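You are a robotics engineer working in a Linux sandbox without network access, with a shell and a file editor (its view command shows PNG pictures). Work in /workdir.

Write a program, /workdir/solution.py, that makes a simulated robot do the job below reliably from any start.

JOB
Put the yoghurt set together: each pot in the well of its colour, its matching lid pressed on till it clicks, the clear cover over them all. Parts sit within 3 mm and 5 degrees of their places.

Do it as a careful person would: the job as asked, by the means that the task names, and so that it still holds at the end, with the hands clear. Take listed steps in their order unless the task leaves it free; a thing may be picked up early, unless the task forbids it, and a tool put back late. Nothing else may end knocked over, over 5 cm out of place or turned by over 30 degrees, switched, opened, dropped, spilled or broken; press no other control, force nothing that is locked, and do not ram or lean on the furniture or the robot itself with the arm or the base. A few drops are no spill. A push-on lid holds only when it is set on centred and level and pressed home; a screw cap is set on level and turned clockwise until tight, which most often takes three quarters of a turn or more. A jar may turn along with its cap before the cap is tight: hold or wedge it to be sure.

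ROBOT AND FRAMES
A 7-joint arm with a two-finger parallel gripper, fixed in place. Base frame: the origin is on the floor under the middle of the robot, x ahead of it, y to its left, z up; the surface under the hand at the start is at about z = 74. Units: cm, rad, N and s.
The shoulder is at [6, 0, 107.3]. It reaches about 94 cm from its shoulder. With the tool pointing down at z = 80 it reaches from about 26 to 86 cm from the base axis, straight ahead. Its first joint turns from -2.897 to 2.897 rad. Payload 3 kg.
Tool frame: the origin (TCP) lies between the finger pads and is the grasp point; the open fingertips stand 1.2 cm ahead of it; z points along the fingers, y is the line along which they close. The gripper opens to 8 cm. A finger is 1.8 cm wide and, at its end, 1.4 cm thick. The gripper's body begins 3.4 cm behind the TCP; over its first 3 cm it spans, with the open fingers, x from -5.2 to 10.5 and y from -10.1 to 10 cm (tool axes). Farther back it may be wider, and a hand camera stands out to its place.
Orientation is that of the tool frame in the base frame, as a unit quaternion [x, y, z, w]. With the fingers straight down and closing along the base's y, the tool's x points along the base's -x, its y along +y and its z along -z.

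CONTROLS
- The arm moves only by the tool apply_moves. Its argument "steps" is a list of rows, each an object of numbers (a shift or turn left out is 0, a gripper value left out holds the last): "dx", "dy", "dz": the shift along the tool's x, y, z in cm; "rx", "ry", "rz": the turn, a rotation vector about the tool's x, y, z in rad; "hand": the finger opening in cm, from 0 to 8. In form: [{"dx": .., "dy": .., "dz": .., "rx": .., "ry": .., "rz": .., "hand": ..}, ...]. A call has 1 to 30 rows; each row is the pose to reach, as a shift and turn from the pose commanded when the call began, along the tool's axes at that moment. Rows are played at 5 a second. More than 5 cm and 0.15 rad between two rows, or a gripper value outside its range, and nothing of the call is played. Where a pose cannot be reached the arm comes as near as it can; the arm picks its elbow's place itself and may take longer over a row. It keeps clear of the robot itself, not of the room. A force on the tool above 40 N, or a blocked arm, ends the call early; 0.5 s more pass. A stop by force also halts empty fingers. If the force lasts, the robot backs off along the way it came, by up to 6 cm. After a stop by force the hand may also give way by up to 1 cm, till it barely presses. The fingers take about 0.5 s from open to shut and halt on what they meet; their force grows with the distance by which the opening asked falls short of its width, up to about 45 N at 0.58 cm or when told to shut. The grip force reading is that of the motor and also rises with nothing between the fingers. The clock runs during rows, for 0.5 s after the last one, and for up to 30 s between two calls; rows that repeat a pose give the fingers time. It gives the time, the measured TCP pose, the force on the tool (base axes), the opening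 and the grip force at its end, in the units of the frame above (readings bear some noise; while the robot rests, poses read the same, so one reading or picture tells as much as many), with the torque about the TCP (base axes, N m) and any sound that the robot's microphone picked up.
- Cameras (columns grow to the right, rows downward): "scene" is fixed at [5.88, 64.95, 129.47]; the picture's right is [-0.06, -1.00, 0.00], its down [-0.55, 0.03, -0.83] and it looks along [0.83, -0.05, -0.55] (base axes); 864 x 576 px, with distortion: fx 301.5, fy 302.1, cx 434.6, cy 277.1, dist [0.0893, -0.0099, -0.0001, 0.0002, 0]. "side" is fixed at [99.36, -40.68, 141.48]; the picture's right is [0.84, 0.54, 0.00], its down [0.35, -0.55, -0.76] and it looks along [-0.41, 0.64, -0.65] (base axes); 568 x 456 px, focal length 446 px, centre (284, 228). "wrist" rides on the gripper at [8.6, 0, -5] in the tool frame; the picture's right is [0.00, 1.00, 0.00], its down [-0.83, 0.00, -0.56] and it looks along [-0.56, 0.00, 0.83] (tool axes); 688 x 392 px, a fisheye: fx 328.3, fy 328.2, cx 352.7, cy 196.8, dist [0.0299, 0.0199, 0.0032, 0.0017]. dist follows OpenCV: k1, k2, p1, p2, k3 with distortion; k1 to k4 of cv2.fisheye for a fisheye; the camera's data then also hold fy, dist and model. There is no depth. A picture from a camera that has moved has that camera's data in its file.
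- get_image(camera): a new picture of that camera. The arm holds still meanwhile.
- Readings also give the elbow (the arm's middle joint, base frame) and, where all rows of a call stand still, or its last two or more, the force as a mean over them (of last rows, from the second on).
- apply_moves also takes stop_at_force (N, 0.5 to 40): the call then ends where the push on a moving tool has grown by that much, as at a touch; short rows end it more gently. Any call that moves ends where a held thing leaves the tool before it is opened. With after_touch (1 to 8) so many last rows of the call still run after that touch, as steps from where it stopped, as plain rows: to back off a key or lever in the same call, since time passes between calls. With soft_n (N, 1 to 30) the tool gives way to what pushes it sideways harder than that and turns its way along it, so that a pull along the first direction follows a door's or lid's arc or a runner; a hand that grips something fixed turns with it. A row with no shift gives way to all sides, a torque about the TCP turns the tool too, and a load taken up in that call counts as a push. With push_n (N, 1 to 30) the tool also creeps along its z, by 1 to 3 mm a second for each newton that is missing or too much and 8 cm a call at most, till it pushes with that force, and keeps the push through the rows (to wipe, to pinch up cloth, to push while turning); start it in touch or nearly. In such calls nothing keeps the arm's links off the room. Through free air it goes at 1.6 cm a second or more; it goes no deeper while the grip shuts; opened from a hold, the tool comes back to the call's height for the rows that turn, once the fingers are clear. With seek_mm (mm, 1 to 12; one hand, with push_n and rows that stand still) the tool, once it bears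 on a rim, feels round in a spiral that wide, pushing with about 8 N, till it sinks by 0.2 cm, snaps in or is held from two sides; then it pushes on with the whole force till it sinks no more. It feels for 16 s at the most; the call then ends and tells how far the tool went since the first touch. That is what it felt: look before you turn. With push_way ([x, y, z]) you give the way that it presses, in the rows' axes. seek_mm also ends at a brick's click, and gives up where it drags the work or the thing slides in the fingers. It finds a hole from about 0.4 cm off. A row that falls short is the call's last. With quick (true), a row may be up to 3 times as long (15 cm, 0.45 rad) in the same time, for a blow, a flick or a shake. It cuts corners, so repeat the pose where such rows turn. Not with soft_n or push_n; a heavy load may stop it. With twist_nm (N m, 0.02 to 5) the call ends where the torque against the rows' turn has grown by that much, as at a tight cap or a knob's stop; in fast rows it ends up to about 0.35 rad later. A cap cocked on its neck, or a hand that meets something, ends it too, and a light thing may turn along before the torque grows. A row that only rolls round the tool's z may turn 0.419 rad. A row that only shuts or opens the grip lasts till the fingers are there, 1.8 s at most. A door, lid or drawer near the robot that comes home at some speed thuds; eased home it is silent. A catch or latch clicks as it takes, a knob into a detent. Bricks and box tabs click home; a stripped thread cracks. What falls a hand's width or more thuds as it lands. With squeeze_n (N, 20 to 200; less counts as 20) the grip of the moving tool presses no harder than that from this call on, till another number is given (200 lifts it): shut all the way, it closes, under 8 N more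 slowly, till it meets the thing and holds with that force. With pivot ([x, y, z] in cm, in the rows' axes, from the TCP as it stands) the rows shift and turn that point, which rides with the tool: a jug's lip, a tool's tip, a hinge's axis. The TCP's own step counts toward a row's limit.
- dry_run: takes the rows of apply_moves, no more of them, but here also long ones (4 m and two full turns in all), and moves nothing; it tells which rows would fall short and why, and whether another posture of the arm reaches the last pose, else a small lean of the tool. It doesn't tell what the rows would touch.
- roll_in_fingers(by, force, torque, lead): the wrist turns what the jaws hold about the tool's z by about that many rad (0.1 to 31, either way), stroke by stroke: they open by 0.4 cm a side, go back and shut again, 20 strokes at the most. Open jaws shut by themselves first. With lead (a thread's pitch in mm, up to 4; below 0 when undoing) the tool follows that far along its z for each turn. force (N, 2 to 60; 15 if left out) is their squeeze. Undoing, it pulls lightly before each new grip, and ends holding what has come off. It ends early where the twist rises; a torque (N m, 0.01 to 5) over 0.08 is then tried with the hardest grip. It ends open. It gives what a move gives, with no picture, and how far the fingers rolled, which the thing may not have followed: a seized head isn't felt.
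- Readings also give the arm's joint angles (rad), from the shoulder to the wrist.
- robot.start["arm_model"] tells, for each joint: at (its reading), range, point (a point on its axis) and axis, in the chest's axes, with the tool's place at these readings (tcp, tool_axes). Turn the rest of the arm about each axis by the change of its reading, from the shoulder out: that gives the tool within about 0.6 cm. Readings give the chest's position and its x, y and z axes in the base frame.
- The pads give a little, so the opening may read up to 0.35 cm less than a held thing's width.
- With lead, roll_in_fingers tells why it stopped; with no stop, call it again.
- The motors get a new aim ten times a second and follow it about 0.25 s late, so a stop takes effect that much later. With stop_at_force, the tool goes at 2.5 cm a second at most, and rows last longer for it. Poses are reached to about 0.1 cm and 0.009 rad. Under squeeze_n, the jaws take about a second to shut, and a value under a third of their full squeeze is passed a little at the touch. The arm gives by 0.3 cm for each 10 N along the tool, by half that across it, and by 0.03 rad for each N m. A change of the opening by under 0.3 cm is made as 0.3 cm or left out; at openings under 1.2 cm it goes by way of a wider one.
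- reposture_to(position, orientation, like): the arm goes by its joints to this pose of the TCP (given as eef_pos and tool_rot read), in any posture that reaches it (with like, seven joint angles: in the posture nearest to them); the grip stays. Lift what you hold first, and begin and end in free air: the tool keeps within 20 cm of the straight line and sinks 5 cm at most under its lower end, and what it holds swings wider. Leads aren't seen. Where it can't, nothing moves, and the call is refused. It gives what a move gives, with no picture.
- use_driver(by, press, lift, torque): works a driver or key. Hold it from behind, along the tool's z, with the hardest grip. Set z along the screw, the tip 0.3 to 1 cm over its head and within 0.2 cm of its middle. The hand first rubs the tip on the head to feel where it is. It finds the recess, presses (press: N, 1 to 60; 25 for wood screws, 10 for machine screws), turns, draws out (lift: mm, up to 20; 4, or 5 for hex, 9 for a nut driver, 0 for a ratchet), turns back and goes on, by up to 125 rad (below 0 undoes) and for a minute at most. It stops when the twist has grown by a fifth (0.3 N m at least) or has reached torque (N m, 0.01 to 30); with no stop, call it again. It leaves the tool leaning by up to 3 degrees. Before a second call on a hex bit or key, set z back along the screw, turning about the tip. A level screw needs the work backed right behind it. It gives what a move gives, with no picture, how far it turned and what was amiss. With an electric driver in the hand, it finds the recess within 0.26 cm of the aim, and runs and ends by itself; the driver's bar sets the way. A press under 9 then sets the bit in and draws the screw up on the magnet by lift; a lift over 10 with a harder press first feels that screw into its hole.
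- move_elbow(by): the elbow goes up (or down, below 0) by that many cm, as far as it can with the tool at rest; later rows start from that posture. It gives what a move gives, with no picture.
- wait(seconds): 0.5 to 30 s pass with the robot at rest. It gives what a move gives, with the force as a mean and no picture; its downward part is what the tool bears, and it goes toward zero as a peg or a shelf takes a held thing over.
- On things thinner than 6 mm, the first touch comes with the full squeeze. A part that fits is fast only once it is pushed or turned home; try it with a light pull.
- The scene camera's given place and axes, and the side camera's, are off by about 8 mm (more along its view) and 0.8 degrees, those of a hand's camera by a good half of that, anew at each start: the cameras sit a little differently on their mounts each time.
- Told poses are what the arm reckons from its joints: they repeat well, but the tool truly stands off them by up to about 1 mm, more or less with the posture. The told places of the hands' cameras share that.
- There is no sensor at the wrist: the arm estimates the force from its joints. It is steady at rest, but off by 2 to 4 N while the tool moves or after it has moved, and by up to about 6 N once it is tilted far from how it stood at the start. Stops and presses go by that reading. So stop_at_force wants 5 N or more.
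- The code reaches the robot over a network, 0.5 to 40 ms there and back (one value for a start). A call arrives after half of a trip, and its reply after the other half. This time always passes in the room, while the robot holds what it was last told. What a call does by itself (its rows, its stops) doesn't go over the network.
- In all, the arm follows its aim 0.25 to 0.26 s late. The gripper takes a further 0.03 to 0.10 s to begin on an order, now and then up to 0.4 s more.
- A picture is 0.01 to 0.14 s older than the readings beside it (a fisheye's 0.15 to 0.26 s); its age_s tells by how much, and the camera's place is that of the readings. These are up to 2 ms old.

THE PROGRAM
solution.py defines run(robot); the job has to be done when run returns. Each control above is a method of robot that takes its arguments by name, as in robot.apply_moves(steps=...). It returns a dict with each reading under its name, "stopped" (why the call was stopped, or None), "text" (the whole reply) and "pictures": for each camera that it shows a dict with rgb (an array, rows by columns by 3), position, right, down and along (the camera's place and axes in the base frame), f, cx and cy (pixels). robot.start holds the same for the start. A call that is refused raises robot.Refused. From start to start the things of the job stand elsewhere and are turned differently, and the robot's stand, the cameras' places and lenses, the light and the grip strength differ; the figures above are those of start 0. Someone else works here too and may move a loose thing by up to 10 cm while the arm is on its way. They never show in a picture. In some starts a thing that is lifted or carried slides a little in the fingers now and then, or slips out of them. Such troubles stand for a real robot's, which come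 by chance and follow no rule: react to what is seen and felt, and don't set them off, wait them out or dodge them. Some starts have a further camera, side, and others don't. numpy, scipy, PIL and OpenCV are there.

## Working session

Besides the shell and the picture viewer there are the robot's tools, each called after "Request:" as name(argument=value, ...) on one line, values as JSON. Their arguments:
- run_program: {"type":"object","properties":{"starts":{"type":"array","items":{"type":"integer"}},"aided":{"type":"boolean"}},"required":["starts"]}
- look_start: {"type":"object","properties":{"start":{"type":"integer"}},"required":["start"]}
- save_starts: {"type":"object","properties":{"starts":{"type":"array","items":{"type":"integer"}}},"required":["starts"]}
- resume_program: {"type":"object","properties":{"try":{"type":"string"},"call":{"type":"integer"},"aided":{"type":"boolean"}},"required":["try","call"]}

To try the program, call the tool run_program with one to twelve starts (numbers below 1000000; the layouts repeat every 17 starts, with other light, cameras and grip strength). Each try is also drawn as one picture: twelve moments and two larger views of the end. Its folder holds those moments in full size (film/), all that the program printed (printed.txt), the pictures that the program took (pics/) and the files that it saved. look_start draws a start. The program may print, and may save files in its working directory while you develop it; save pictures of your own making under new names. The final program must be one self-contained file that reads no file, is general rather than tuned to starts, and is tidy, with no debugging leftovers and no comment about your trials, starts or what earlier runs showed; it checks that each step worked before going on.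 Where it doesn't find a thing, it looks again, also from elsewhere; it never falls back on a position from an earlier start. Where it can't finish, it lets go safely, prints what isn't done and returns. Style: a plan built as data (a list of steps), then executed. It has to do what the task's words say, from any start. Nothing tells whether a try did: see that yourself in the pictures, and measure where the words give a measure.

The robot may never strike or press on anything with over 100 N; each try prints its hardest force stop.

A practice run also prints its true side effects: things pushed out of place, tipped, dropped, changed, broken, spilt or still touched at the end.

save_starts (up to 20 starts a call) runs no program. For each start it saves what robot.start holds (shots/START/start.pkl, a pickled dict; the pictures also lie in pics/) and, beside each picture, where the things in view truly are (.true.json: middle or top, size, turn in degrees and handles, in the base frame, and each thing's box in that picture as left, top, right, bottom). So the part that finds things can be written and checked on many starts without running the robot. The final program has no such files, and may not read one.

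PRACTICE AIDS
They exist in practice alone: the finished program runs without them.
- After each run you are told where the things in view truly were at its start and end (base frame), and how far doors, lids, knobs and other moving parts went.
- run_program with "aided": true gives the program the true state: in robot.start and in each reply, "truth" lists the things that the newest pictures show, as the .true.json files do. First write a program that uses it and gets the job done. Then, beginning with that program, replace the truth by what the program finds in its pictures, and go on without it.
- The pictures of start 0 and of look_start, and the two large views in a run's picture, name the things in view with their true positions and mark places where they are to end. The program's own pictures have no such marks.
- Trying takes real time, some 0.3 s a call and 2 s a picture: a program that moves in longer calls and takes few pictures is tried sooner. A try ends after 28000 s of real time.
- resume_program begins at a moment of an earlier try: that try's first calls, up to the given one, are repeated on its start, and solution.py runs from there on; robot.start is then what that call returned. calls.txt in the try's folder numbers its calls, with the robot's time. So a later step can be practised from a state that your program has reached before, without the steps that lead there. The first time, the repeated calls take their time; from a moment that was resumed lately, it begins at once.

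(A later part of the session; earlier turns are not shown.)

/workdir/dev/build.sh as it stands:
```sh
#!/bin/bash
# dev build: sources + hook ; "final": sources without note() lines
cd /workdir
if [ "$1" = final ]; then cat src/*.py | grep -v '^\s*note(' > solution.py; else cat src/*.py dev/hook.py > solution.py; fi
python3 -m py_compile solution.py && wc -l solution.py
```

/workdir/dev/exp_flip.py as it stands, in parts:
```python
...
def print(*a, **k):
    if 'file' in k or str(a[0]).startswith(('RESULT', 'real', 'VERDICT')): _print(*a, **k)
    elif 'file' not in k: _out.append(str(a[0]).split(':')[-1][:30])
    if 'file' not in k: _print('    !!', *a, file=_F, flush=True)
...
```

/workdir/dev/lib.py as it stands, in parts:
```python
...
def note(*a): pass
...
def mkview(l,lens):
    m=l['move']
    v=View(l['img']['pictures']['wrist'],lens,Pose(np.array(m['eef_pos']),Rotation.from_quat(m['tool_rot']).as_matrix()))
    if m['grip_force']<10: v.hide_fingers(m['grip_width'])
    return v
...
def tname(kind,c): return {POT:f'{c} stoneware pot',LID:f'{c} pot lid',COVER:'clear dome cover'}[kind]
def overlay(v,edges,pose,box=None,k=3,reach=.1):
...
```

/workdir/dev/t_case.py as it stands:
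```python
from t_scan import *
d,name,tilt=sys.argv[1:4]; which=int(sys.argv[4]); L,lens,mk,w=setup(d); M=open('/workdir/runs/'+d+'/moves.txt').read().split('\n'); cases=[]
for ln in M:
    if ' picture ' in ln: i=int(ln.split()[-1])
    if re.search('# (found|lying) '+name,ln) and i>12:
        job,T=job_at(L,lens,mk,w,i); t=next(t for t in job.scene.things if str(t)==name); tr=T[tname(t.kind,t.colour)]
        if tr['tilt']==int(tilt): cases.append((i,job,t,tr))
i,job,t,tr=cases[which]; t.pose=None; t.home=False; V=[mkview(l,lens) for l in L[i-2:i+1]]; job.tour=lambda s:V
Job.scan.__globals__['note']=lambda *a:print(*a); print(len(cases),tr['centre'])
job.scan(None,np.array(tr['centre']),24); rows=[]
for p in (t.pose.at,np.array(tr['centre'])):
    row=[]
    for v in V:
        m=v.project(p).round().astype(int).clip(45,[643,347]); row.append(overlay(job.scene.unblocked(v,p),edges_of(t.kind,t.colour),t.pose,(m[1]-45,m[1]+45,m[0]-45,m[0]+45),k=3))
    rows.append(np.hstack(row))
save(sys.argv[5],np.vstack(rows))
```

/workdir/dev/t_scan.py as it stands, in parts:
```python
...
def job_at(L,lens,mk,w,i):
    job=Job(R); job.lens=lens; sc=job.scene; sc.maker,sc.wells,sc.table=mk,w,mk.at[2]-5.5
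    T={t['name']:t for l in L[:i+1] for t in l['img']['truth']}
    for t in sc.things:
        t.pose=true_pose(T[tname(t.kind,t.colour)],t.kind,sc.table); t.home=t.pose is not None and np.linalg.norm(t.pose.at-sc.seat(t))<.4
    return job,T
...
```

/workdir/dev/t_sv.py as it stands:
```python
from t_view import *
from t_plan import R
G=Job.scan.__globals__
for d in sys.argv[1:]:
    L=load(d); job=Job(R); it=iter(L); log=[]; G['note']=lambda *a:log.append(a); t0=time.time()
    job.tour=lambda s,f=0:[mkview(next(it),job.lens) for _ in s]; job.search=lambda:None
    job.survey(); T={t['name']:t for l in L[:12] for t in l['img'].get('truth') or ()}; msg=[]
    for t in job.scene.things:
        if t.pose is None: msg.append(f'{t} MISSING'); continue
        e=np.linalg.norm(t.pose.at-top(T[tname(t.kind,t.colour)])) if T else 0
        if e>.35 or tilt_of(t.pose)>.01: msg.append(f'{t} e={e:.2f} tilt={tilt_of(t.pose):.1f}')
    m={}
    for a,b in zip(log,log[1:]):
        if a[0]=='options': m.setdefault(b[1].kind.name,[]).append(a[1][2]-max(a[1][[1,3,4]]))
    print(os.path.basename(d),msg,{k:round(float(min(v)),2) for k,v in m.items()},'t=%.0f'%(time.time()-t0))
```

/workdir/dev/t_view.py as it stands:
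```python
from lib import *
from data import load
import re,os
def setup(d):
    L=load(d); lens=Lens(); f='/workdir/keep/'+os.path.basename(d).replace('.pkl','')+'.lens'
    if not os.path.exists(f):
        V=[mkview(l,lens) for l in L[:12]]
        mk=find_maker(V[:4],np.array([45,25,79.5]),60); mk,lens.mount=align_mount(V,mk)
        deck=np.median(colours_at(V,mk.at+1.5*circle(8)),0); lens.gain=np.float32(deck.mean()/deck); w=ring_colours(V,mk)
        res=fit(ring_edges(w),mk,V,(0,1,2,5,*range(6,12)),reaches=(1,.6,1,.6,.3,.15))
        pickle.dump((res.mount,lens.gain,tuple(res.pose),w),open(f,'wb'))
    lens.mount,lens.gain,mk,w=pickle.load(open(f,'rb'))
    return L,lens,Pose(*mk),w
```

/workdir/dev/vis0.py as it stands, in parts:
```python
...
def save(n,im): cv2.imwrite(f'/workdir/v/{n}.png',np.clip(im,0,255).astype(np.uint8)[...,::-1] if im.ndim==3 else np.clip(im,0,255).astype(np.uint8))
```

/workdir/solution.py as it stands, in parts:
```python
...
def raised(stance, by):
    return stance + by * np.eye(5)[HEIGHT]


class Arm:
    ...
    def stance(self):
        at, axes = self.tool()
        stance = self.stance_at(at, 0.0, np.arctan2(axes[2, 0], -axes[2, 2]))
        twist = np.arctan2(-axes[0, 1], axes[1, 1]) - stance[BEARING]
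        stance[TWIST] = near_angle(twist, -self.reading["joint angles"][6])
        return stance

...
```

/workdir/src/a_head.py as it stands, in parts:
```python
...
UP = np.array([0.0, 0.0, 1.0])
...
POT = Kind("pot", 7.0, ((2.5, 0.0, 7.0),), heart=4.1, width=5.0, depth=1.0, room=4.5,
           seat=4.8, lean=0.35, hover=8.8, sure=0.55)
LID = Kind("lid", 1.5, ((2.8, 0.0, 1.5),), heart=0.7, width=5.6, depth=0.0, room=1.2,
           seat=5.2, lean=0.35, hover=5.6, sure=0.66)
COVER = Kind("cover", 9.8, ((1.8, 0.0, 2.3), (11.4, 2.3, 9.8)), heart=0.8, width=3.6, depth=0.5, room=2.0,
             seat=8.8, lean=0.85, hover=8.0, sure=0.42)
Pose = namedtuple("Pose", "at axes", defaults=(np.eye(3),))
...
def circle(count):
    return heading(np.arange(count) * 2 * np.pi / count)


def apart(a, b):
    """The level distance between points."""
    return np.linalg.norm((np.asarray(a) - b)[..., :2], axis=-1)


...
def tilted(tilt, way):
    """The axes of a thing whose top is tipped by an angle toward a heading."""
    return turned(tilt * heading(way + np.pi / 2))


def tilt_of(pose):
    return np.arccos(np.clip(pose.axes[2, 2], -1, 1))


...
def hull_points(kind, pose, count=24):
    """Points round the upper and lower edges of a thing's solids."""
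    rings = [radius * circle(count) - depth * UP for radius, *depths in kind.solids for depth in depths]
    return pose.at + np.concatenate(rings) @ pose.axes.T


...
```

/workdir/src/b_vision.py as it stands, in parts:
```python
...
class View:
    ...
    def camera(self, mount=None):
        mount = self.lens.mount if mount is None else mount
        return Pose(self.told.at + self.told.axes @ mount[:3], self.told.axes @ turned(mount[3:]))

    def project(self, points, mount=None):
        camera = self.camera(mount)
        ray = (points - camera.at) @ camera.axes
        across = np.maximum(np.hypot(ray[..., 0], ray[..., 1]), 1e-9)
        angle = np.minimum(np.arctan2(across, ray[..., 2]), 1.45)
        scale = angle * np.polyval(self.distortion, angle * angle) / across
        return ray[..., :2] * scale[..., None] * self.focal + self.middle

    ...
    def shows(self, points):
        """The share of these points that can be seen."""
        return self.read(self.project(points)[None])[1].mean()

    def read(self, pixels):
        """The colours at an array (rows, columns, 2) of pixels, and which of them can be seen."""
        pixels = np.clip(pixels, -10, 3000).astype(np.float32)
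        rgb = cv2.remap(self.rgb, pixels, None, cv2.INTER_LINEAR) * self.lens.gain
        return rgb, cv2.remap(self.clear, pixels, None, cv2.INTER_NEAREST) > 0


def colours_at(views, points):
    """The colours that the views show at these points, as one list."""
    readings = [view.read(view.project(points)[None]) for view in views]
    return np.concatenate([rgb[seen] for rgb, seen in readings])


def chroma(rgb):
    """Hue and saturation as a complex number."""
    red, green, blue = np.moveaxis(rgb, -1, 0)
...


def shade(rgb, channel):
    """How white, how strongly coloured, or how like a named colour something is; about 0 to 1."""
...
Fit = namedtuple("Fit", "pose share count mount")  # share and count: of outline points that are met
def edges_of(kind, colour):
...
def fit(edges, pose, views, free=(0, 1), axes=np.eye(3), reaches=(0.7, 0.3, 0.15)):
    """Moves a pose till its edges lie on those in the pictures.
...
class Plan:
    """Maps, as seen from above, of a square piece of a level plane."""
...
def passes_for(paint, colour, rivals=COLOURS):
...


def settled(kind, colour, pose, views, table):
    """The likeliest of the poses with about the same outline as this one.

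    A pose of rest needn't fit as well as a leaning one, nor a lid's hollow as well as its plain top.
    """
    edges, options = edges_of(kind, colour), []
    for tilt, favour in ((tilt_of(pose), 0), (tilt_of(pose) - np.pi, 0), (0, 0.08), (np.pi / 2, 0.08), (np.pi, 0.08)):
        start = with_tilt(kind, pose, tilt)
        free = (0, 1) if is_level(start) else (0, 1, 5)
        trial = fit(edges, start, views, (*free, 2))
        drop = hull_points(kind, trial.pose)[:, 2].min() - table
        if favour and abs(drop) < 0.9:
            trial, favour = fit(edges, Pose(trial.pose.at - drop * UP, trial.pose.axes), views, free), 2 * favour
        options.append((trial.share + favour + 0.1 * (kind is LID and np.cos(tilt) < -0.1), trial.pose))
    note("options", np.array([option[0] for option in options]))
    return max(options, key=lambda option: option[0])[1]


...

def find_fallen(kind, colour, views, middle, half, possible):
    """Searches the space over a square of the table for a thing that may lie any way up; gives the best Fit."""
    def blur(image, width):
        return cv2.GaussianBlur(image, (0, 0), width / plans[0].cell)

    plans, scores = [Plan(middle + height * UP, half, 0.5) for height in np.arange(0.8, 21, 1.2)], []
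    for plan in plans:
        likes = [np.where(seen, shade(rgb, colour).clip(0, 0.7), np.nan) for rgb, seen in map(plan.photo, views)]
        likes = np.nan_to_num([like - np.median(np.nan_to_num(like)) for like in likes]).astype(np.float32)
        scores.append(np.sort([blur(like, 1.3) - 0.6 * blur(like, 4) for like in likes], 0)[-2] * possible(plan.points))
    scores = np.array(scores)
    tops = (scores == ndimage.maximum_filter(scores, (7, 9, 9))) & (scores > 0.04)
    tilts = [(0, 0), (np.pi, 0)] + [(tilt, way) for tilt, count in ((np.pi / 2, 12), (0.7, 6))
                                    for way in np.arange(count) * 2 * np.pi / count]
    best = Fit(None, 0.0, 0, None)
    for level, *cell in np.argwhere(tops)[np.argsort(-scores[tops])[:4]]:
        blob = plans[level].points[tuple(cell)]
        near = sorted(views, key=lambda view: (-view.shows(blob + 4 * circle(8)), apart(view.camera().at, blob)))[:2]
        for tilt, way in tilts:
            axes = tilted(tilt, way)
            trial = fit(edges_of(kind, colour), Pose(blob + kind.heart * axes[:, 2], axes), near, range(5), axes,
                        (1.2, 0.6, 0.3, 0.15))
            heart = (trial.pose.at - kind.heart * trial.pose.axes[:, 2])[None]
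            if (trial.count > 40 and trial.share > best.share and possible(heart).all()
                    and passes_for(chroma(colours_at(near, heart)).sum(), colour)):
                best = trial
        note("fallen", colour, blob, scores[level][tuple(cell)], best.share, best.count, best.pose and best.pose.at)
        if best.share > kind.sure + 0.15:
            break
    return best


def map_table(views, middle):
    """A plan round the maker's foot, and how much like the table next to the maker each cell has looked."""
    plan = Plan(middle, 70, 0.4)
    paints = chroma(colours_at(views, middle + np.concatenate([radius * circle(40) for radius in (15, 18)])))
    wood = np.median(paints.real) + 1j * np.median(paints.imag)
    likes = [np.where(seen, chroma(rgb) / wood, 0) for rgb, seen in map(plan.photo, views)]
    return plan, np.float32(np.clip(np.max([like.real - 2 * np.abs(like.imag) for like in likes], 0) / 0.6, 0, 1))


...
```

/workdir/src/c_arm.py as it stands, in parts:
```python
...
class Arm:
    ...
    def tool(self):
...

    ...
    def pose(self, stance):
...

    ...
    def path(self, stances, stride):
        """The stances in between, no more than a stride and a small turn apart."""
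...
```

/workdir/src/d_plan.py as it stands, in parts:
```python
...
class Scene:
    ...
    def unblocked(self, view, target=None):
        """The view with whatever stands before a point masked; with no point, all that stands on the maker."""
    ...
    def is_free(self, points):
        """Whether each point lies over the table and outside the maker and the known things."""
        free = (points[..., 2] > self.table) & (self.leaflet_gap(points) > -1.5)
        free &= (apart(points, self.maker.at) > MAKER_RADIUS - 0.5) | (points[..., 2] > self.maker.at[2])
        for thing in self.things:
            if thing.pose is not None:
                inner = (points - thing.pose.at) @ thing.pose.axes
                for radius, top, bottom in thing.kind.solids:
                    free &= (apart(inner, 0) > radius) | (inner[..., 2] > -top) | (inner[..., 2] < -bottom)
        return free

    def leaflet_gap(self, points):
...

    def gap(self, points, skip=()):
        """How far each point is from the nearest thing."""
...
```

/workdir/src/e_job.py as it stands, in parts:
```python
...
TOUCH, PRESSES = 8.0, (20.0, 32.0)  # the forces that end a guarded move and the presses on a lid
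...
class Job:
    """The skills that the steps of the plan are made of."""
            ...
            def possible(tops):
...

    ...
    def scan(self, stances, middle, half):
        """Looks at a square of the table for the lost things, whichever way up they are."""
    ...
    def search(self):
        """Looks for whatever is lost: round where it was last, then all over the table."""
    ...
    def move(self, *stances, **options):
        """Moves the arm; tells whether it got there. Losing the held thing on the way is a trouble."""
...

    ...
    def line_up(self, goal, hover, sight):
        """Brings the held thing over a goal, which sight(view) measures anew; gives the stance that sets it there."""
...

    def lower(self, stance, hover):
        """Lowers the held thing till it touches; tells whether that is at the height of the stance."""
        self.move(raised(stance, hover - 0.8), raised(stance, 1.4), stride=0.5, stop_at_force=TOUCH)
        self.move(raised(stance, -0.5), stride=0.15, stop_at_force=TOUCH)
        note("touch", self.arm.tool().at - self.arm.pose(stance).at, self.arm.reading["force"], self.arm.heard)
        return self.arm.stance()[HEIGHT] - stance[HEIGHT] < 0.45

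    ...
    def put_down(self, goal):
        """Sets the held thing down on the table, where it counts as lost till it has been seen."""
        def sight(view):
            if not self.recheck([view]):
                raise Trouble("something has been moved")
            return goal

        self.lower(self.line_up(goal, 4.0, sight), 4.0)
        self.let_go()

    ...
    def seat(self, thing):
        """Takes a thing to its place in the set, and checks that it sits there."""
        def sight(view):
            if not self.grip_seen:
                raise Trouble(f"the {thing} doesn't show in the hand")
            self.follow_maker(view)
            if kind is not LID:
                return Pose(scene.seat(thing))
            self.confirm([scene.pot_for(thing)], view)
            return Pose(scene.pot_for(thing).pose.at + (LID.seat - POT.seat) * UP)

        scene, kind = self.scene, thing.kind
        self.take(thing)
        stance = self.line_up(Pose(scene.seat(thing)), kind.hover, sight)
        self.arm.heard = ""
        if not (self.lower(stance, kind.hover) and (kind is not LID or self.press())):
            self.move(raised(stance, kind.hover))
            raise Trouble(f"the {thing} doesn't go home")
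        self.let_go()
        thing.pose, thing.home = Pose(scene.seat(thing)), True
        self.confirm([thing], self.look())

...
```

View /workdir/v/a.png

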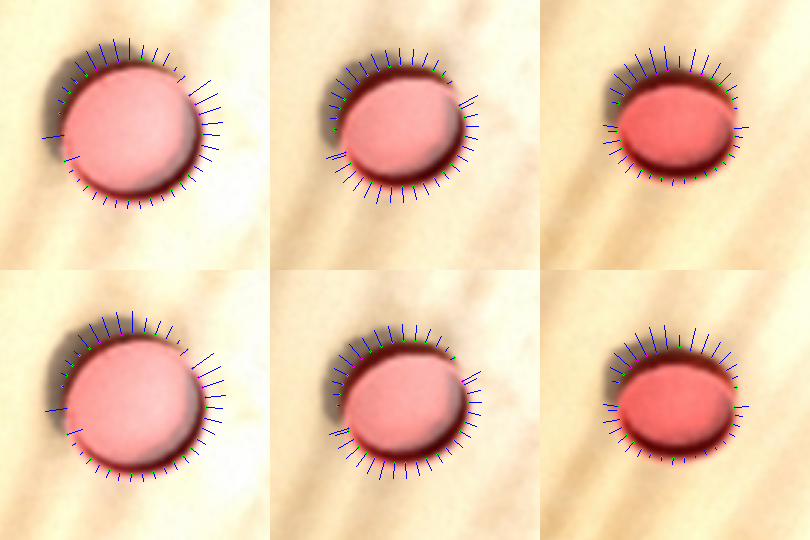

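View /workdir/v/b.png

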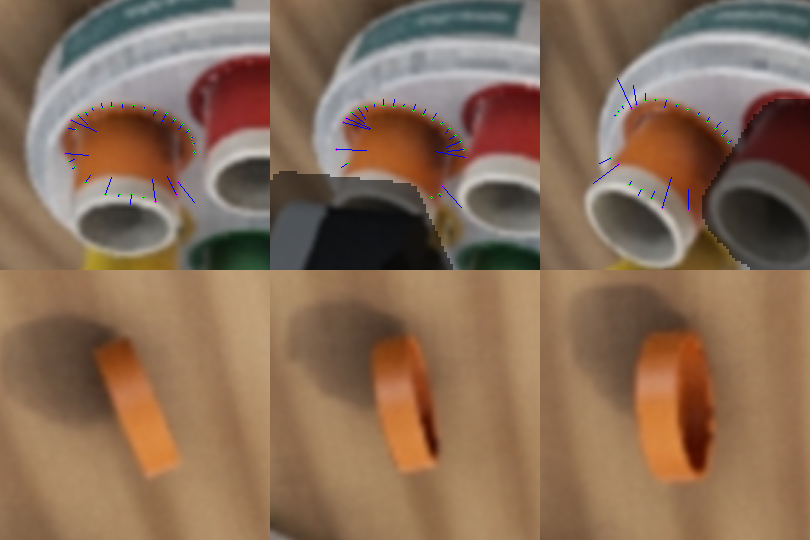

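```bash
cd /workdir && python3 - <<'E'
b=open('src/b_vision.py').read()
b=b.replace('np.argsort(-scores[tops])[:4]]','np.argsort(-scores[tops])[:6]]')
b=b.replace('''            if (trial.count > 40 and trial.share > best.share and possible(heart).all()
''','''            if (trial.count > 40 and trial.share > best.share
                    and possible(heart + 0.75 * (hull_points(kind, trial.pose) - heart)).all()
''')
b=b.replace('''    for tilt, favour in ((tilt_of(pose), 0), (tilt_of(pose) - np.pi, 0), (0, 0.08), (np.pi / 2, 0.08), (np.pi, 0.08)):
''','''    rests = [(quarter * np.pi / 2, 0.08) for quarter in (0, 1, 2, -1)]
    for tilt, favour in ((tilt_of(pose), 0), (tilt_of(pose) - np.pi, 0), *rests):
''').replace('0.1 * (kind is LID and np.cos(tilt) < -0.1)','0.12 * (kind is LID and np.cos(tilt) < -0.3)')
open('src/b_vision.py','w').write(b)
d=open('src/d_plan.py').read()
d=d.replace('''        """Whether each point lies over the table and outside the maker and the known things."""
        free = (points[..., 2] > self.table) & (self.leaflet_gap(points) > -1.5)
''','''        """Whether a fallen thing could be at each point: outside all that is known, but not high in the air."""
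        free = (points[..., 2] > self.table - 0.3) & (self.leaflet_gap(points) > -1.5)
        free &= (points[..., 2] < self.table + COVER.height + 0.5) | (self.gap(points) < POT.height)
''')
open('src/d_plan.py','w').write(d)
E
cd dev; sed -i 's/max(a\[1\]\[\[1,3,4\]\])/max(a[1][[1,3,4,5]])/' t_sv.py
(python3 t_scan.py ../keep/017_start6?.pkl > /tmp/s1.txt &) ; python3 t_scan.py ../keep/017_start7?.pkl > /tmp/s2.txt; sleep 20; cat /tmp/s[12].txt | tr ';' '\n' | wc -l;  cat /tmp/s[12].txt | tr ';' '\n' | grep -v -E ' (0: \w+ 0|180: \w+ 180|90: \w+ 90) e=0.[0-2]'
```

```text
109
 orange lid 0: lying 126 e=23.38 s=0.67 
 yellow pot 90: NONE [np.float64(0.44), np.float64(0.44), np.float64(0.44), np.float64(0.48), np.float64(0.48), np.float64(0.48)] 
 yellow pot 90: NONE [0.0, np.float64(0.5), np.float64(0.5), np.float64(0.5), np.float64(0.5)] 
 red lid 180: NONE [0.0, np.float64(0.52), np.float64(0.52), np.float64(0.52), np.float64(0.52), np.float64(0.52)] 
 purple lid 0: NONE [0.0, 0.0, np.float64(0.61)] 
```

```bash
cd /workdir && grep -l -E 'NONE|126' /tmp/s?.txt; grep -E 'NONE|126' /tmp/s?.txt | cut -c1-16; for s in 64 65 67 70 71 75; do echo == $s; grep -E 'slipped|missed|held up|no clear|no room|in sight|in line' runs/017_start$s/moves.txt | cut -c1-120; done; grep -n -E 'yellow (stoneware )?pot|fallen yellow' runs/017_start70/moves.txt | head -40 | cut -c1-170
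```

```text
/tmp/s1.txt
/tmp/s2.txt
/tmp/s1.txt:64 p
/tmp/s2.txt:70 p
/tmp/s2.txt:71 r
== 64
== 65
== 67
== 70
    !! set the yellow pot in its well: the yellow pot slipped out of the fingers
    !! set the yellow pot in its well: the fingers missed the yellow pot
== 71
== 75
    !! seat: the orange lid doesn't stay in line
35:    # found yellow pot [9.72, 71.42, 80.95] 0.84 2.65 0.00
135:    # take yellow pot yellow pot 1.64 [71.49, 1.52, 79.95, -0.61, 0.0] [49.22, 31.1, 84.25]
138:    # check yellow pot True 0.97 223 [-0.01, 0.02, 0.0]
146:    !! set the yellow pot in its well: the yellow pot slipped out of the fingers
149:    TRUE yellow stoneware pot [9.7, 71.5, 77.5] -> [16.4, 72.6, 76.5] tilt 90
159:    # fallen yellow [25.24, 52.79, 75.95] 0.30215514 0.42 88 [26.56, 55.3, 79.51]
160:    # fallen yellow [14.74, 69.29, 81.95] 0.2615626 0.48 77 [14.82, 73.95, 82.65]
161:    # fallen yellow [13.74, 65.79, 93.95] 0.12992018 0.48 77 [14.82, 73.95, 82.65]
162:    # fallen yellow [17.24, 62.79, 93.95] 0.12838672 0.48 77 [14.82, 73.95, 82.65]
174:    # fallen yellow [23.74, 51.79, 80.75] 0.3223029 0.61 54 [25.99, 52.76, 72.98]
175:    # fallen yellow [15.74, 67.29, 81.95] 0.27524012 0.61 54 [25.99, 52.76, 72.98]
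176:    # fallen yellow [27.24, 81.29, 87.95] 0.1219258 0.61 54 [25.99, 52.76, 72.98]
177:    # fallen yellow [15.74, 55.29, 81.95] 0.119583435 0.61 54 [25.99, 52.76, 72.98]
179:    # lying yellow pot [28.25, 53.64, 76.44] 1.57 0.61
180:    # take yellow pot yellow pot 1.49 [55.75, 1.22, 78.14, 0.7, 0.0] [34.54, 62.07, 76.45]
183:    # check yellow pot True 0.30 46 [-0.47, 1.18, 0.0]
186:    !! set the yellow pot in its well: something has been moved
197:    # fallen yellow [25.75, 52.14, 75.95] 0.3069759 0.37 82 [28.34, 48.36, 77.18]
198:    # fallen yellow [15.25, 59.64, 87.95] 0.23537843 0.42 84 [13.72, 61.23, 91.98]
199:    # fallen yellow [15.75, 70.64, 75.95] 0.22389638 0.64 88 [20.03, 72.45, 75.32]
200:    # fallen yellow [17.25, 77.14, 74.75] 0.16355196 0.64 88 [20.03, 72.45, 75.32]
202:    # lying yellow pot [20.05, 72.48, 75.36] 1.57 0.64
203:    # take yellow pot orange pot 1.57 [73.93, 1.35, 79.95, -1.32, 0.0] [38.54, 57.57, 80.95]
234:    # take yellow pot yellow pot 1.66 [72.79, 1.42, 77.06, 0.28, 0.0] [23.57, 67.82, 76.45]
237:    # check yellow pot True 0.65 98 [-0.14, 1.41, 0.0]
239:    !! set the yellow pot in its well: something has been moved
240:    # take yellow pot yellow pot 1.56 [74.09, 1.43, 77.06, 0.3, 0.0] [23.57, 67.82, 76.45]
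243:    # check yellow pot True 0.56 89 [0.04, -0.53, 0.0]
250:    !! set the yellow pot in its well: the fingers missed the yellow pot
254:    TRUE yellow stoneware pot [16.3, 72.5, 76.5] -> [21.5, 77.4, 76.5] tilt 90
293:    # take yellow pot yellow pot 1.28 [74.1, 1.41, 75.36, -1.26, 0.0] [18.07, 74.08, 76.45]
296:    # check yellow pot True 0.18 29 [0.85, -0.32, 0.0]
300:    !! set the yellow pot in its well: something has been moved
310:    # fallen yellow [25.45, 52.35, 75.95] 0.28217065 0.53 85 [23.36, 52.25, 79.44]
311:    # fallen yellow [17.95, 67.85, 86.75] 0.26266485 0.53 85 [23.36, 52.25, 79.44]
312:    # fallen yellow [20.95, 50.35, 85.55] 0.25873512 0.53 85 [23.36, 52.25, 79.44]
313:    # fallen yellow [22.95, 78.85, 74.75] 0.2507429 0.98 124 [24.58, 79.22, 76.08]
315:    # lying yellow pot [24.48, 78.97, 76.45] 1.57 0.98
316:    # take yellow pot yellow pot 1.80 [77.66, 1.39, 76.45, -0.87, -0.29] [21.07, 74.08, 76.45]
319:    # check yellow pot True 0.67 86 [-0.0, 0.07, 0.0]
```

```bash
cd /workdir && sed -n '139,146p;244,300p' runs/017_start70/moves.txt | cut -c1-150 | grep -v -E 'check (green|blue|purple|red)|picture|grip' ; cd dev; sed -i 's/clip(45,\[643,347\])/clip(65,[623,327])/; s/m\[1\]-45,m\[1\]+45,m\[0\]-45,m\[0\]+45/m[1]-65,m[1]+65,m[0]-65,m[0]+65/; s/for p in (t.pose.at,/for p in (*([t.pose.at] if t.pose else []),/; s/edges_of(t.kind,t.colour),t.pose,/edges_of(t.kind,t.colour) if t.pose else [],t.pose,/' t_case.py;  python3 t_case.py 017_start70 'yellow pot' 90 0 a | tail -8
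```

```text
    # check orange lid False 0.93 65 [-0.06, 0.12, 0.0]
    # check yellow lid False 1.00 36 [-0.07, 0.12, 0.0]
71 apply 18 {'stop_at_force': 8.0} t 136.8 [9.75, 71.45, 80.05] F [-0.3, 0.7, 0.2] g 6.4 0.0 q [1.47, 0.86, 0.06, 1.48, -0.07, 0.8, 0.65]   
72 apply 3  t 138.1 [9.72, 71.48, 80.07] F [-0.7, -0.3, 2.1] g 4.91 35.8 q [1.47, 0.87, 0.06, 1.47, -0.07, 0.81, 0.65]   
73 apply 14  t 139.3 [9.72, 71.36, 89.37] F [0.9, 0.1, -0.6] g 0.0 26.2 q [1.45, 0.7, 0.08, 1.5, -0.06, 0.94, 0.64]  stopped in row 4: the held thing 
74 apply 3  t 140.8 [9.74, 71.39, 89.41] F [0.7, -0.2, -0.6] g 6.36 0.0 q [1.45, 0.7, 0.08, 1.5, -0.06, 0.94, 0.64]   
    !! set the yellow pot in its well: the yellow pot slipped out of the fingers
115 apply 19 {'stop_at_force': 8.0} t 227.9 [16.51, 72.87, 77.07] F [0.2, 1.2, -0.2] g 7.99 0.0 q [1.35, 1.0, 0.11, 1.32, -0.12, 0.83, -0.23]   
116 apply 3  t 229.2 [16.55, 72.87, 77.16] F [0.1, -0.1, 1.7] g 5.45 34.7 q [1.34, 1.0, 0.11, 1.32, -0.12, 0.83, -0.24]   
117 apply 3  t 230.6 [16.52, 72.86, 77.08] F [-1.2, -0.5, 0.5] g 7.95 0.1 q [1.35, 1.0, 0.11, 1.32, -0.12, 0.83, -0.23]   
118 apply 4  t 231.9 [16.43, 73.3, 84.08] F [0.2, 0.3, 0.4] g 7.95 0.0 q [1.34, 0.88, 0.13, 1.33, -0.12, 0.93, -0.23]   
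    !! set the yellow pot in its well: the fingers missed the yellow pot
    # take orange pot orange pot 1.66 [66.17, 1.06, 79.95, 0.1, 0.0] [42.15, 29.78, 84.25]
119 apply 11  t 234.7 [38.62, 57.58, 86.87] F [-0.1, 0.5, -1.0] g 6.36 0.0 q [1.07, 0.59, -0.01, 1.77, 0.02, 0.78, -0.12]   
    TRUE yellow stoneware pot [16.3, 72.5, 76.5] -> [21.5, 77.4, 76.5] tilt 90
    # check orange pot True 0.96 217 [-0.06, 0.03, 0.0]
121 apply 18 {'stop_at_force': 8.0} t 238.8 [38.48, 57.59, 79.94] F [1.0, 0.8, 0.6] g 6.36 0.1 q [1.06, 0.72, -0.0, 1.75, 0.01, 0.67, -0.11]   
122 apply 3  t 240.2 [38.49, 57.58, 79.95] F [1.1, 0.5, 0.7] g 4.98 36.0 q [1.06, 0.72, -0.0, 1.75, 0.01, 0.67, -0.11]   
123 apply 21  t 244.9 [41.97, 29.82, 92.17] F [0.8, 0.7, -0.6] g 4.98 36.0 q [0.99, 0.01, -0.3, 2.5, 0.0, 0.63, -1.1]   
    TRUE orange stoneware pot [38.6, 57.7, 77.5] -> [42.0, 29.9, 89.7] tilt 1
    # held orange pot 0.78 203 [-0.0, 0.02, 0.05] 0.01
    # maker 0.97 420 [0.02, -0.02, 0.0]
125 apply 19 {'stop_at_force': 8.0} t 249.4 [42.19, 29.68, 84.71] F [-1.3, 2.2, -2.1] g 4.98 35.9 q [0.95, 0.2, -0.25, 2.5, 0.13, 0.45, -1.21]   
126 apply 15 {'stop_at_force': 8.0} t 252.5 [42.16, 29.66, 83.31] F [0.1, 0.7, 1.2] g 4.98 35.7 q [0.95, 0.24, -0.24, 2.51, 0.13, 0.4, -1.21]  stopped
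    # touch [-0.02, -0.02, -0.02] [0.1, 0.7, 1.2] 
127 apply 3  t 253.9 [42.16, 29.66, 83.3] F [0.4, 0.1, 0.4] g 6.38 0.2 q [0.95, 0.24, -0.24, 2.51, 0.13, 0.4, -1.21]   
128 apply 4  t 255.2 [42.2, 29.61, 90.28] F [-0.3, 0.5, -1.6] g 6.38 0.0 q [0.96, 0.05, -0.27, 2.5, 0.02, 0.59, -1.13]   
    TRUE orange stoneware pot [42.0, 29.9, 89.7] -> [42.3, 29.8, 80.8] tilt 0
    # seated orange pot 0.99 165 [0.05, -0.04, 0.0]
    # take green pot green pot 1.44 [83.43, 1.4, 79.95, 0.1, -0.2] [51.64, 37.86, 84.25]
130 apply 20  t 259.8 [20.07, 80.94, 86.89] F [-1.2, 0.0, -0.6] g 6.38 0.0 q [1.45, 1.05, -0.1, 1.0, 0.13, 0.89, -0.16]   
132 apply 19 {'stop_at_force': 8.0} t 264.2 [20.03, 82.29, 79.92] F [-2.1, 0.3, -0.4] g 6.38 0.1 q [1.44, 1.29, -0.08, 0.74, 0.12, 0.91, -0.14]   
133 apply 3  t 265.6 [20.04, 82.29, 79.93] F [-2.0, 0.5, -0.1] g 4.98 36.0 q [1.44, 1.29, -0.08, 0.74, 0.12, 0.91, -0.15]   
134 apply 24  t 271.0 [51.61, 37.89, 92.13] F [0.1, -0.4, 0.1] g 4.98 35.7 q [0.81, 0.3, -0.14, 2.12, 0.35, 0.66, -1.31]   
    TRUE green stoneware pot [20.0, 82.4, 77.5] -> [51.6, 38.0, 89.7] tilt 0
    # held green pot 0.85 247 [-0.13, -0.02, 0.12] 0.00
    # maker 0.93 358 [0.01, 0.03, 0.0]
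136 apply 19 {'stop_at_force': 8.0} t 275.4 [51.74, 37.83, 84.73] F [-2.9, -1.4, -0.2] g 4.98 36.2 q [0.76, 0.45, -0.08, 2.12, 0.44, 0.52, -1.39]   
137 apply 15 {'stop_at_force': 8.0} t 278.9 [51.67, 37.85, 83.28] F [-0.4, -0.7, 0.5] g 4.98 36.0 q [0.75, 0.48, -0.07, 2.12, 0.45, 0.48, -1.41]  stop
    # touch [-0.0, 0.05, -0.04] [-0.4, -0.7, 0.5] 
138 apply 3  t 280.2 [51.66, 37.85, 83.28] F [-0.8, -0.7, 0.5] g 6.38 0.1 q [0.75, 0.48, -0.07, 2.12, 0.45, 0.48, -1.41]   
139 apply 4  t 281.6 [51.92, 36.44, 90.07] F [-1.0, -0.2, 0.1] g 6.38 0.1 q [0.75, 0.32, -0.11, 2.15, 0.38, 0.6, -1.34]   
    TRUE green stoneware pot [51.6, 38.0, 89.7] -> [51.7, 38.0, 80.8] tilt 0
    # seated green pot 0.99 166 [0.03, -0.02, 0.0]
    # take yellow pot yellow pot 1.28 [74.1, 1.41, 75.36, -1.26, 0.0] [18.07, 74.08, 76.45]
141 apply 18  t 287.1 [18.21, 73.16, 82.21] F [1.9, -0.3, -0.8] g 6.38 0.1 q [1.63, 0.94, -0.31, 1.31, 0.3, 0.93, 1.11]   
    # check yellow pot True 0.18 29 [0.85, -0.32, 0.0]
    # check orange lid False 0.96 75 [-0.04, 0.15, 0.0]
    # check yellow lid False 0.98 57 [-0.02, 0.09, 0.0]
    !! set the yellow pot in its well: something has been moved
check orange lid False 0.9487179487179487 37 [-0.007 -0.083  0.   ]
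check yellow lid False 0.8918918918918919 33 [ 0.005 -0.042  0.   ]
check purple lid False 1.0 34 [-0.127 -0.189  0.   ]
fallen yellow [25.9   52.6   75.945] 0.2944239 0.0 0 None
fallen yellow [15.4   66.6   84.345] 0.24817102 0.4808510638297872 113 [20.031 68.953 81.196]
fallen yellow [15.9   71.6   74.745] 0.21317512 0.8881118881118881 127 [19.809 73.142 76.181]
options [0.971 0.547 0.398 1.126 0.385 0.689]
lying yellow pot [19.801 72.955 76.433] 1.5707963267948966 0.8881118881118881
```

View /workdir/v/a.png

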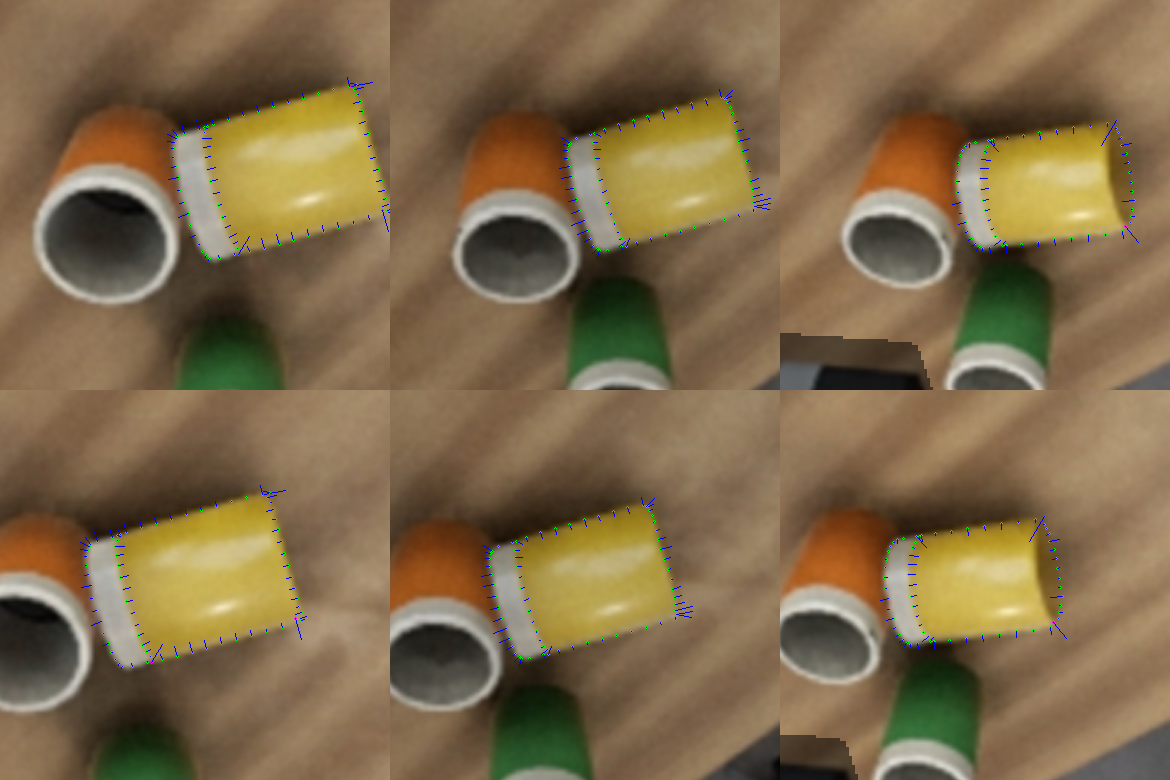

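```bash
cd /workdir/dev && cat > t_scan2.py <<'E'
from t_scan import *
from multiprocessing import Pool
def cases(d):
    M=open('/workdir/runs/'+os.path.basename(d)[:-4]+'/moves.txt').read().split('\n'); out=[]
    for ln in M:
        if ' picture ' in ln: i=int(ln.split()[-1])
        if re.search(r'# (found|lying|fallen) ',ln) and i>12 and i not in out: out.append(i)
    return out
def one(d):
    L,lens,mk,w=setup(d); out=[]; n=0; T0={t['name']:t for l in L[:12] for t in l['img']['truth']}; cpu=0
    for i in cases(d):
        if abs(L[i]['move']['eef_pos'][2]-105)>1: continue
        job,T=job_at(L,lens,mk,w,i); V=[mkview(l,lens) for l in L[i-2:i+1]]
        for t in job.scene.things:
            tr=T[tname(t.kind,t.colour)]; c=np.array(tr['centre'])
            if t.kind.name not in KINDS or t.home or (tr['tilt']<3 and apart(c,np.array(T0[tr['name']]['centre']))<.3): continue
            if np.mean([apart(c,v.tool.at) for v in V])>21 or sorted(v.shows(c+3*circle(8)) for v in V)[1]<.9: continue
            job,_=job_at(L,lens,mk,w,i); t=next(x for x in job.scene.things if str(x)==str(t)); t.pose=None; job.lost=lambda:[t] if t.pose is None else []; job.recheck=lambda v:0
            job.tour=lambda s:V; log=[]; Job.scan.__globals__['note']=lambda *a:log.append(a); t0=time.time()
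            job.scan(None,c+np.random.default_rng(i).normal(0,3,3),24); n+=1; cpu+=time.time()-t0
            if t.pose is None: out.append(f"{i} {t} {tr['tilt']} z{c[2]} NONE {max([a[4] for a in log if a[0]=='fallen'],default=0):.2f}"); continue
            e=np.linalg.norm(t.pose.at-t.kind.height/2*t.pose.axes[:,2]-c); tl=np.degrees(tilt_of(t.pose)); r=[a for a in log if a[0] in('found','lying')][0]
            if e>.4 or abs(tl-tr['tilt'])>8: out.append(f"{i} {t} {tr['tilt']} z{c[2]} {r[0]} {tl:.0f} e={e:.1f} s={r[3 if r[0]=='found' else 4]:.2f}")
    return f'{os.path.basename(d)[:-4]} n={n} bad={len(out)} cpu={cpu/max(n,1):.1f} '+'; '.join(out)
KINDS=sys.argv[1]
with Pool(2) as p:
    for r in p.imap(one,sys.argv[2:]): print(r,flush=True)
E
export OMP_NUM_THREADS=1 OPENBLAS_NUM_THREADS=1; time python3 t_scan2.py pot ../keep/016_start64.pkl ../keep/017_start70.pkl
```

```text
016_start64 n=5 bad=0 cpu=2.9 
017_start70 n=7 bad=2 cpu=4.2 28 yellow pot 90 z76.5 NONE 0.48; 60 yellow pot 90 z76.5 NONE 0.49
real	0m30.038s
user	0m44.467s
sys	0m0.205s
```

```bash
cd /workdir/dev && cat > t_case.py <<'E'
from t_scan import *
d,name,i,out=sys.argv[1:5]; i=int(i); L,lens,mk,w=setup(d)
job,T=job_at(L,lens,mk,w,i); t=next(t for t in job.scene.things if str(t)==name); tr=T[tname(t.kind,t.colour)]; c=np.array(tr['centre'])
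t.pose=None; t.home=False; V=[mkview(l,lens) for l in L[i-2:i+1]]; job.tour=lambda s:V; job.lost=lambda:[t] if t.pose is None else []; job.recheck=lambda v:0
Job.scan.__globals__['note']=lambda *a:print(*a); print(tr['centre'],tr['tilt'])
job.scan(None,c+np.random.default_rng(i).normal(0,3,3),24); rows=[]
for p in (*([t.pose.at] if t.pose and apart(t.pose.at,c)>5 else []),c):
    row=[]
    for v in V:
        h=150 if t.kind is COVER else 60; m=v.project(p).round().astype(int).clip(h,[688-h,392-h]); row.append(overlay(job.scene.unblocked(v,p),edges_of(t.kind,t.colour) if t.pose else [],t.pose,(m[1]-h,m[1]+h,m[0]-h,m[0]+h),k=1 if t.kind is COVER else 2))
    rows.append(np.hstack(row))
save(out,np.vstack(rows))
E
python3 t_case.py 017_start70 'yellow pot' 28 a; python3 t_case.py 017_start70 'yellow pot' 60 b; python3 -c "
import cv2,numpy as np
cv2.imwrite('../v/a.png',np.vstack([cv2.imread('../v/a.png'),cv2.imread('../v/b.png')]))"
```

```text
[16.4, 72.6, 76.5] 90
fallen yellow [25.279 52.994 75.945] 0.2898582 0.0 0 None
fallen yellow [14.279 68.994 81.945] 0.23817372 0.47878787878787876 79 [14.535 73.675 83.169]
fallen yellow [17.779 73.994 75.945] 0.2245765 0.47878787878787876 79 [14.535 73.675 83.169]
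fallen yellow [24.279 74.494 86.745] 0.10338277 0.47878787878787876 79 [14.535 73.675 83.169]
fallen yellow [ 1.779 64.494 83.145] 0.100912035 0.47878787878787876 79 [14.535 73.675 83.169]
fallen yellow [26.779 69.494 87.945] 0.09934072 0.47878787878787876 79 [14.535 73.675 83.169]
[17.3, 74.1, 76.5] 90
fallen yellow [26.146 52.514 75.945] 0.28731763 0.0 0 None
fallen yellow [24.146 52.014 83.145] 0.2675404 0.40725806451612906 101 [22.586 56.34  81.244]
fallen yellow [16.646 68.014 83.145] 0.26179713 0.41975308641975306 68 [17.522 73.439 81.376]
fallen yellow [16.146 73.514 74.745] 0.23019114 0.4942528735632184 86 [20.825 73.7   76.343]
fallen yellow [16.146 55.014 83.145] 0.1066706 0.4942528735632184 86 [20.825 73.7   76.343]
fallen yellow [29.646 87.014 83.145] 0.10386952 0.4942528735632184 86 [20.825 73.7   76.343]
```

View /workdir/v/a.png

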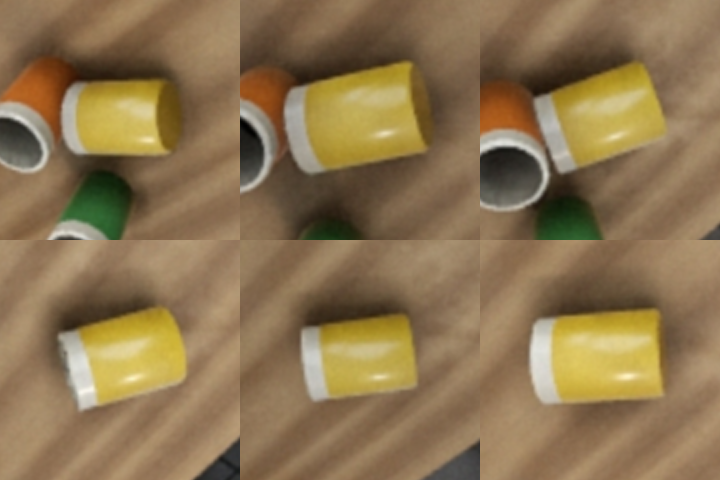

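```bash
cd /workdir && python3 - <<'E'
b=open('src/b_vision.py').read()
old=b[b.index('def find_fallen'):b.index('def map_table')]
new='''def find_blobs(colour, views, middle, half, possible):
    """The possible points over a square of the table at which several views show a patch of a colour."""
    def blur(image, width):
        return cv2.GaussianBlur(image, (0, 0), width / plans[0].cell)

    plans, scores = [Plan(middle + height * UP, half, 0.5) for height in np.arange(0.8, 21, 1.2)], []
    for plan in plans:
        likes = [np.where(seen, shade(rgb, colour).clip(0, 0.7), np.nan) for rgb, seen in map(plan.photo, views)]
        likes = np.nan_to_num([like - np.median(np.nan_to_num(like)) for like in likes]).astype(np.float32)
        third, second, _ = np.sort([blur(like, 1.8) - 0.5 * blur(like, 5) for like in likes], 0)[-3:].clip(0)
        scores.append((second + third) * possible(plan.points))
    scores = np.array(scores)
    tops = (scores == ndimage.maximum_filter(scores, (7, 9, 9))) & (scores > 0.04)
    return np.array([plan.points for plan in plans])[tops][np.argsort(-scores[tops])[:6]]


def find_fallen(kind, colour, views, middle, half, possible):
    """Searches the space over a square of the table for a thing that may lie any way up; gives the best Fit."""
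    edges, best = edges_of(kind, colour), Fit(None, 0.0, 0, None)
    turns = np.concatenate([tilted(tilt, np.arange(count) * 2 * np.pi / count)
                            for tilt, count in ((0, 1), (np.pi, 1), (np.pi / 2, 12), (0.7, 6))])
    for blob in find_blobs(colour, views, middle, half, possible):
        near = sorted(views, key=lambda view: (-view.shows(blob + 4 * circle(8)), apart(view.camera().at, blob)))[:3]
        for axes in turns:
            pose = Pose(blob + kind.heart * axes[:, 2], axes)
            drop = hull_points(kind, pose)[:, 2].min() - middle[2]
            pose = fit(edges, Pose(pose.at - drop * (drop < 1.5) * UP, axes), near, (0, 1, 5), reaches=(1.5, 0.8)).pose
            trial = fit(edges, pose, near, range(5), pose.axes, (0.8, 0.4, 0.15))
            heart = (trial.pose.at - kind.heart * trial.pose.axes[:, 2])[None]
            if (trial.count > 40 and trial.share > best.share
                    and possible(heart + 0.75 * (hull_points(kind, trial.pose) - heart)).all()
                    and passes_for(chroma(colours_at(near, heart)).sum(), colour)):
                best = trial
        note("fallen", colour, blob, 0, best.share, best.count, best.pose and best.pose.at)
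        if best.share > kind.sure + 0.15:
            break
    return best


'''
b=b.replace(old,new)
open('src/b_vision.py','w').write(b)
E
cd dev; export OMP_NUM_THREADS=1 OPENBLAS_NUM_THREADS=1; python3 t_case.py 017_start70 'yellow pot' 28 a; python3 t_case.py 017_start70 'yellow pot' 60 b; time python3 t_scan2.py pot,lid ../keep/*.pkl
```

```text
[16.4, 72.6, 76.5] 90
fallen yellow [15.279 68.994 81.945] 0 0.375 87 [17.896 72.39  82.517]
fallen yellow [15.779 71.494 77.145] 0 0.9326923076923077 194 [19.79  73.045 76.341]
options [0.923 0.586 0.44  1.088 0.4   0.732]
lying yellow pot [19.772 73.01  76.432] 1.5707963267948966 0.9326923076923077
[17.3, 74.1, 76.5] 90
fallen yellow [15.646 69.514 83.145] 0 0.0 0 None
fallen yellow [16.646 73.514 75.945] 0 0.8264462809917356 200 [20.712 73.977 76.318]
options [0.919 0.431 0.482 0.972 0.367 0.605]
lying yellow pot [20.758 73.91  76.445] 1.5707963267948966 0.8264462809917356
016_start64 n=17 bad=0 cpu=3.2 
016_start65 n=11 bad=0 cpu=3.1 
016_start67 n=9 bad=0 cpu=3.3 
016_start70 n=8 bad=0 cpu=3.4 
016_start71 n=5 bad=0 cpu=3.2 
016_start75 n=12 bad=0 cpu=3.4 
017_start64 n=14 bad=0 cpu=3.0 
017_start65 n=16 bad=0 cpu=3.6 
017_start67 n=17 bad=0 cpu=3.5 
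017_start70 n=30 bad=0 cpu=3.6 
017_start71 n=19 bad=1 cpu=3.3 74 blue lid 90 z76.8 lying 133 e=27.6 s=0.96
017_start75 n=24 bad=0 cpu=3.8 
real	5m39.182s
user	10m22.544s
sys	0m0.839s
```

```bash
cd /workdir/dev && python3 t_case.py 017_start71 'blue lid' 74 a
```

```text
[44.2, -27.1, 76.8] 90
fallen blue [ 62.439 -50.48   77.193] 0 0.96 96 [ 61.494 -49.199  76.449]
options [0.96  1.1   0.484 0.353 0.486 0.462]
lying blue lid [ 61.215 -48.226  75.227] 2.3295040348219516 0.96
```

View /workdir/v/a.png

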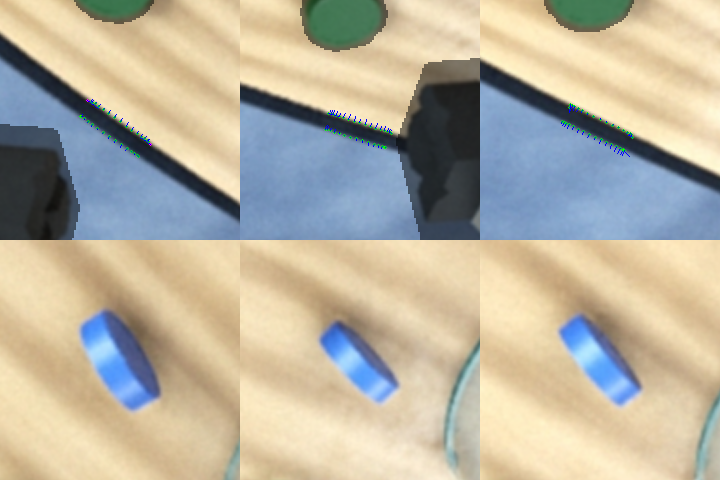

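```bash
cd /workdir && python3 - <<'E'
b=open('src/b_vision.py').read()
b=b.replace("scores.append((second + third) * possible(plan.points))","scores.append((second + third) * possible(plan.points) / (1 + (apart(plan.points, middle) / half) ** 2))")
b=b.replace("(scores > 0.04)\n    return np.array([plan","(scores > 0.03)\n    return np.array([plan")
open('src/b_vision.py','w').write(b)
e=open('src/e_job.py').read()
e=e.replace('''    def lower(self, stance, hover):
        """Lowers the held thing till it touches; tells whether that is at the height of the stance."""
        self.move(raised(stance, hover - 0.8), raised(stance, 1.4), stride=0.5, stop_at_force=TOUCH)
        self.move(raised(stance, -0.5), stride=0.15, stop_at_force=TOUCH)
''','''    def lower(self, stance, hover, beyond):
        """Lowers the held thing to a stance, and beyond till it touches; tells whether it got down to there."""
        self.move(raised(stance, hover - 0.8), raised(stance, 1.4), stride=0.5, stop_at_force=TOUCH)
        self.move(raised(stance, -beyond), stride=0.15, stop_at_force=TOUCH)
''').replace("self.lower(self.line_up(goal, 4.0, sight), 4.0)","self.lower(self.line_up(goal, 4.0, sight), 4.0, beyond=0.0)").replace("self.lower(stance, kind.hover) and","self.lower(stance, kind.hover, beyond=0.5) and")
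open('src/e_job.py','w').write(e)
E
dev/build.sh && cat dev/drops.py >> solution.py && echo 'DROPS = (3, 2, 0.7, 0.85)' >> solution.py
```

```text
1506 solution.py
```

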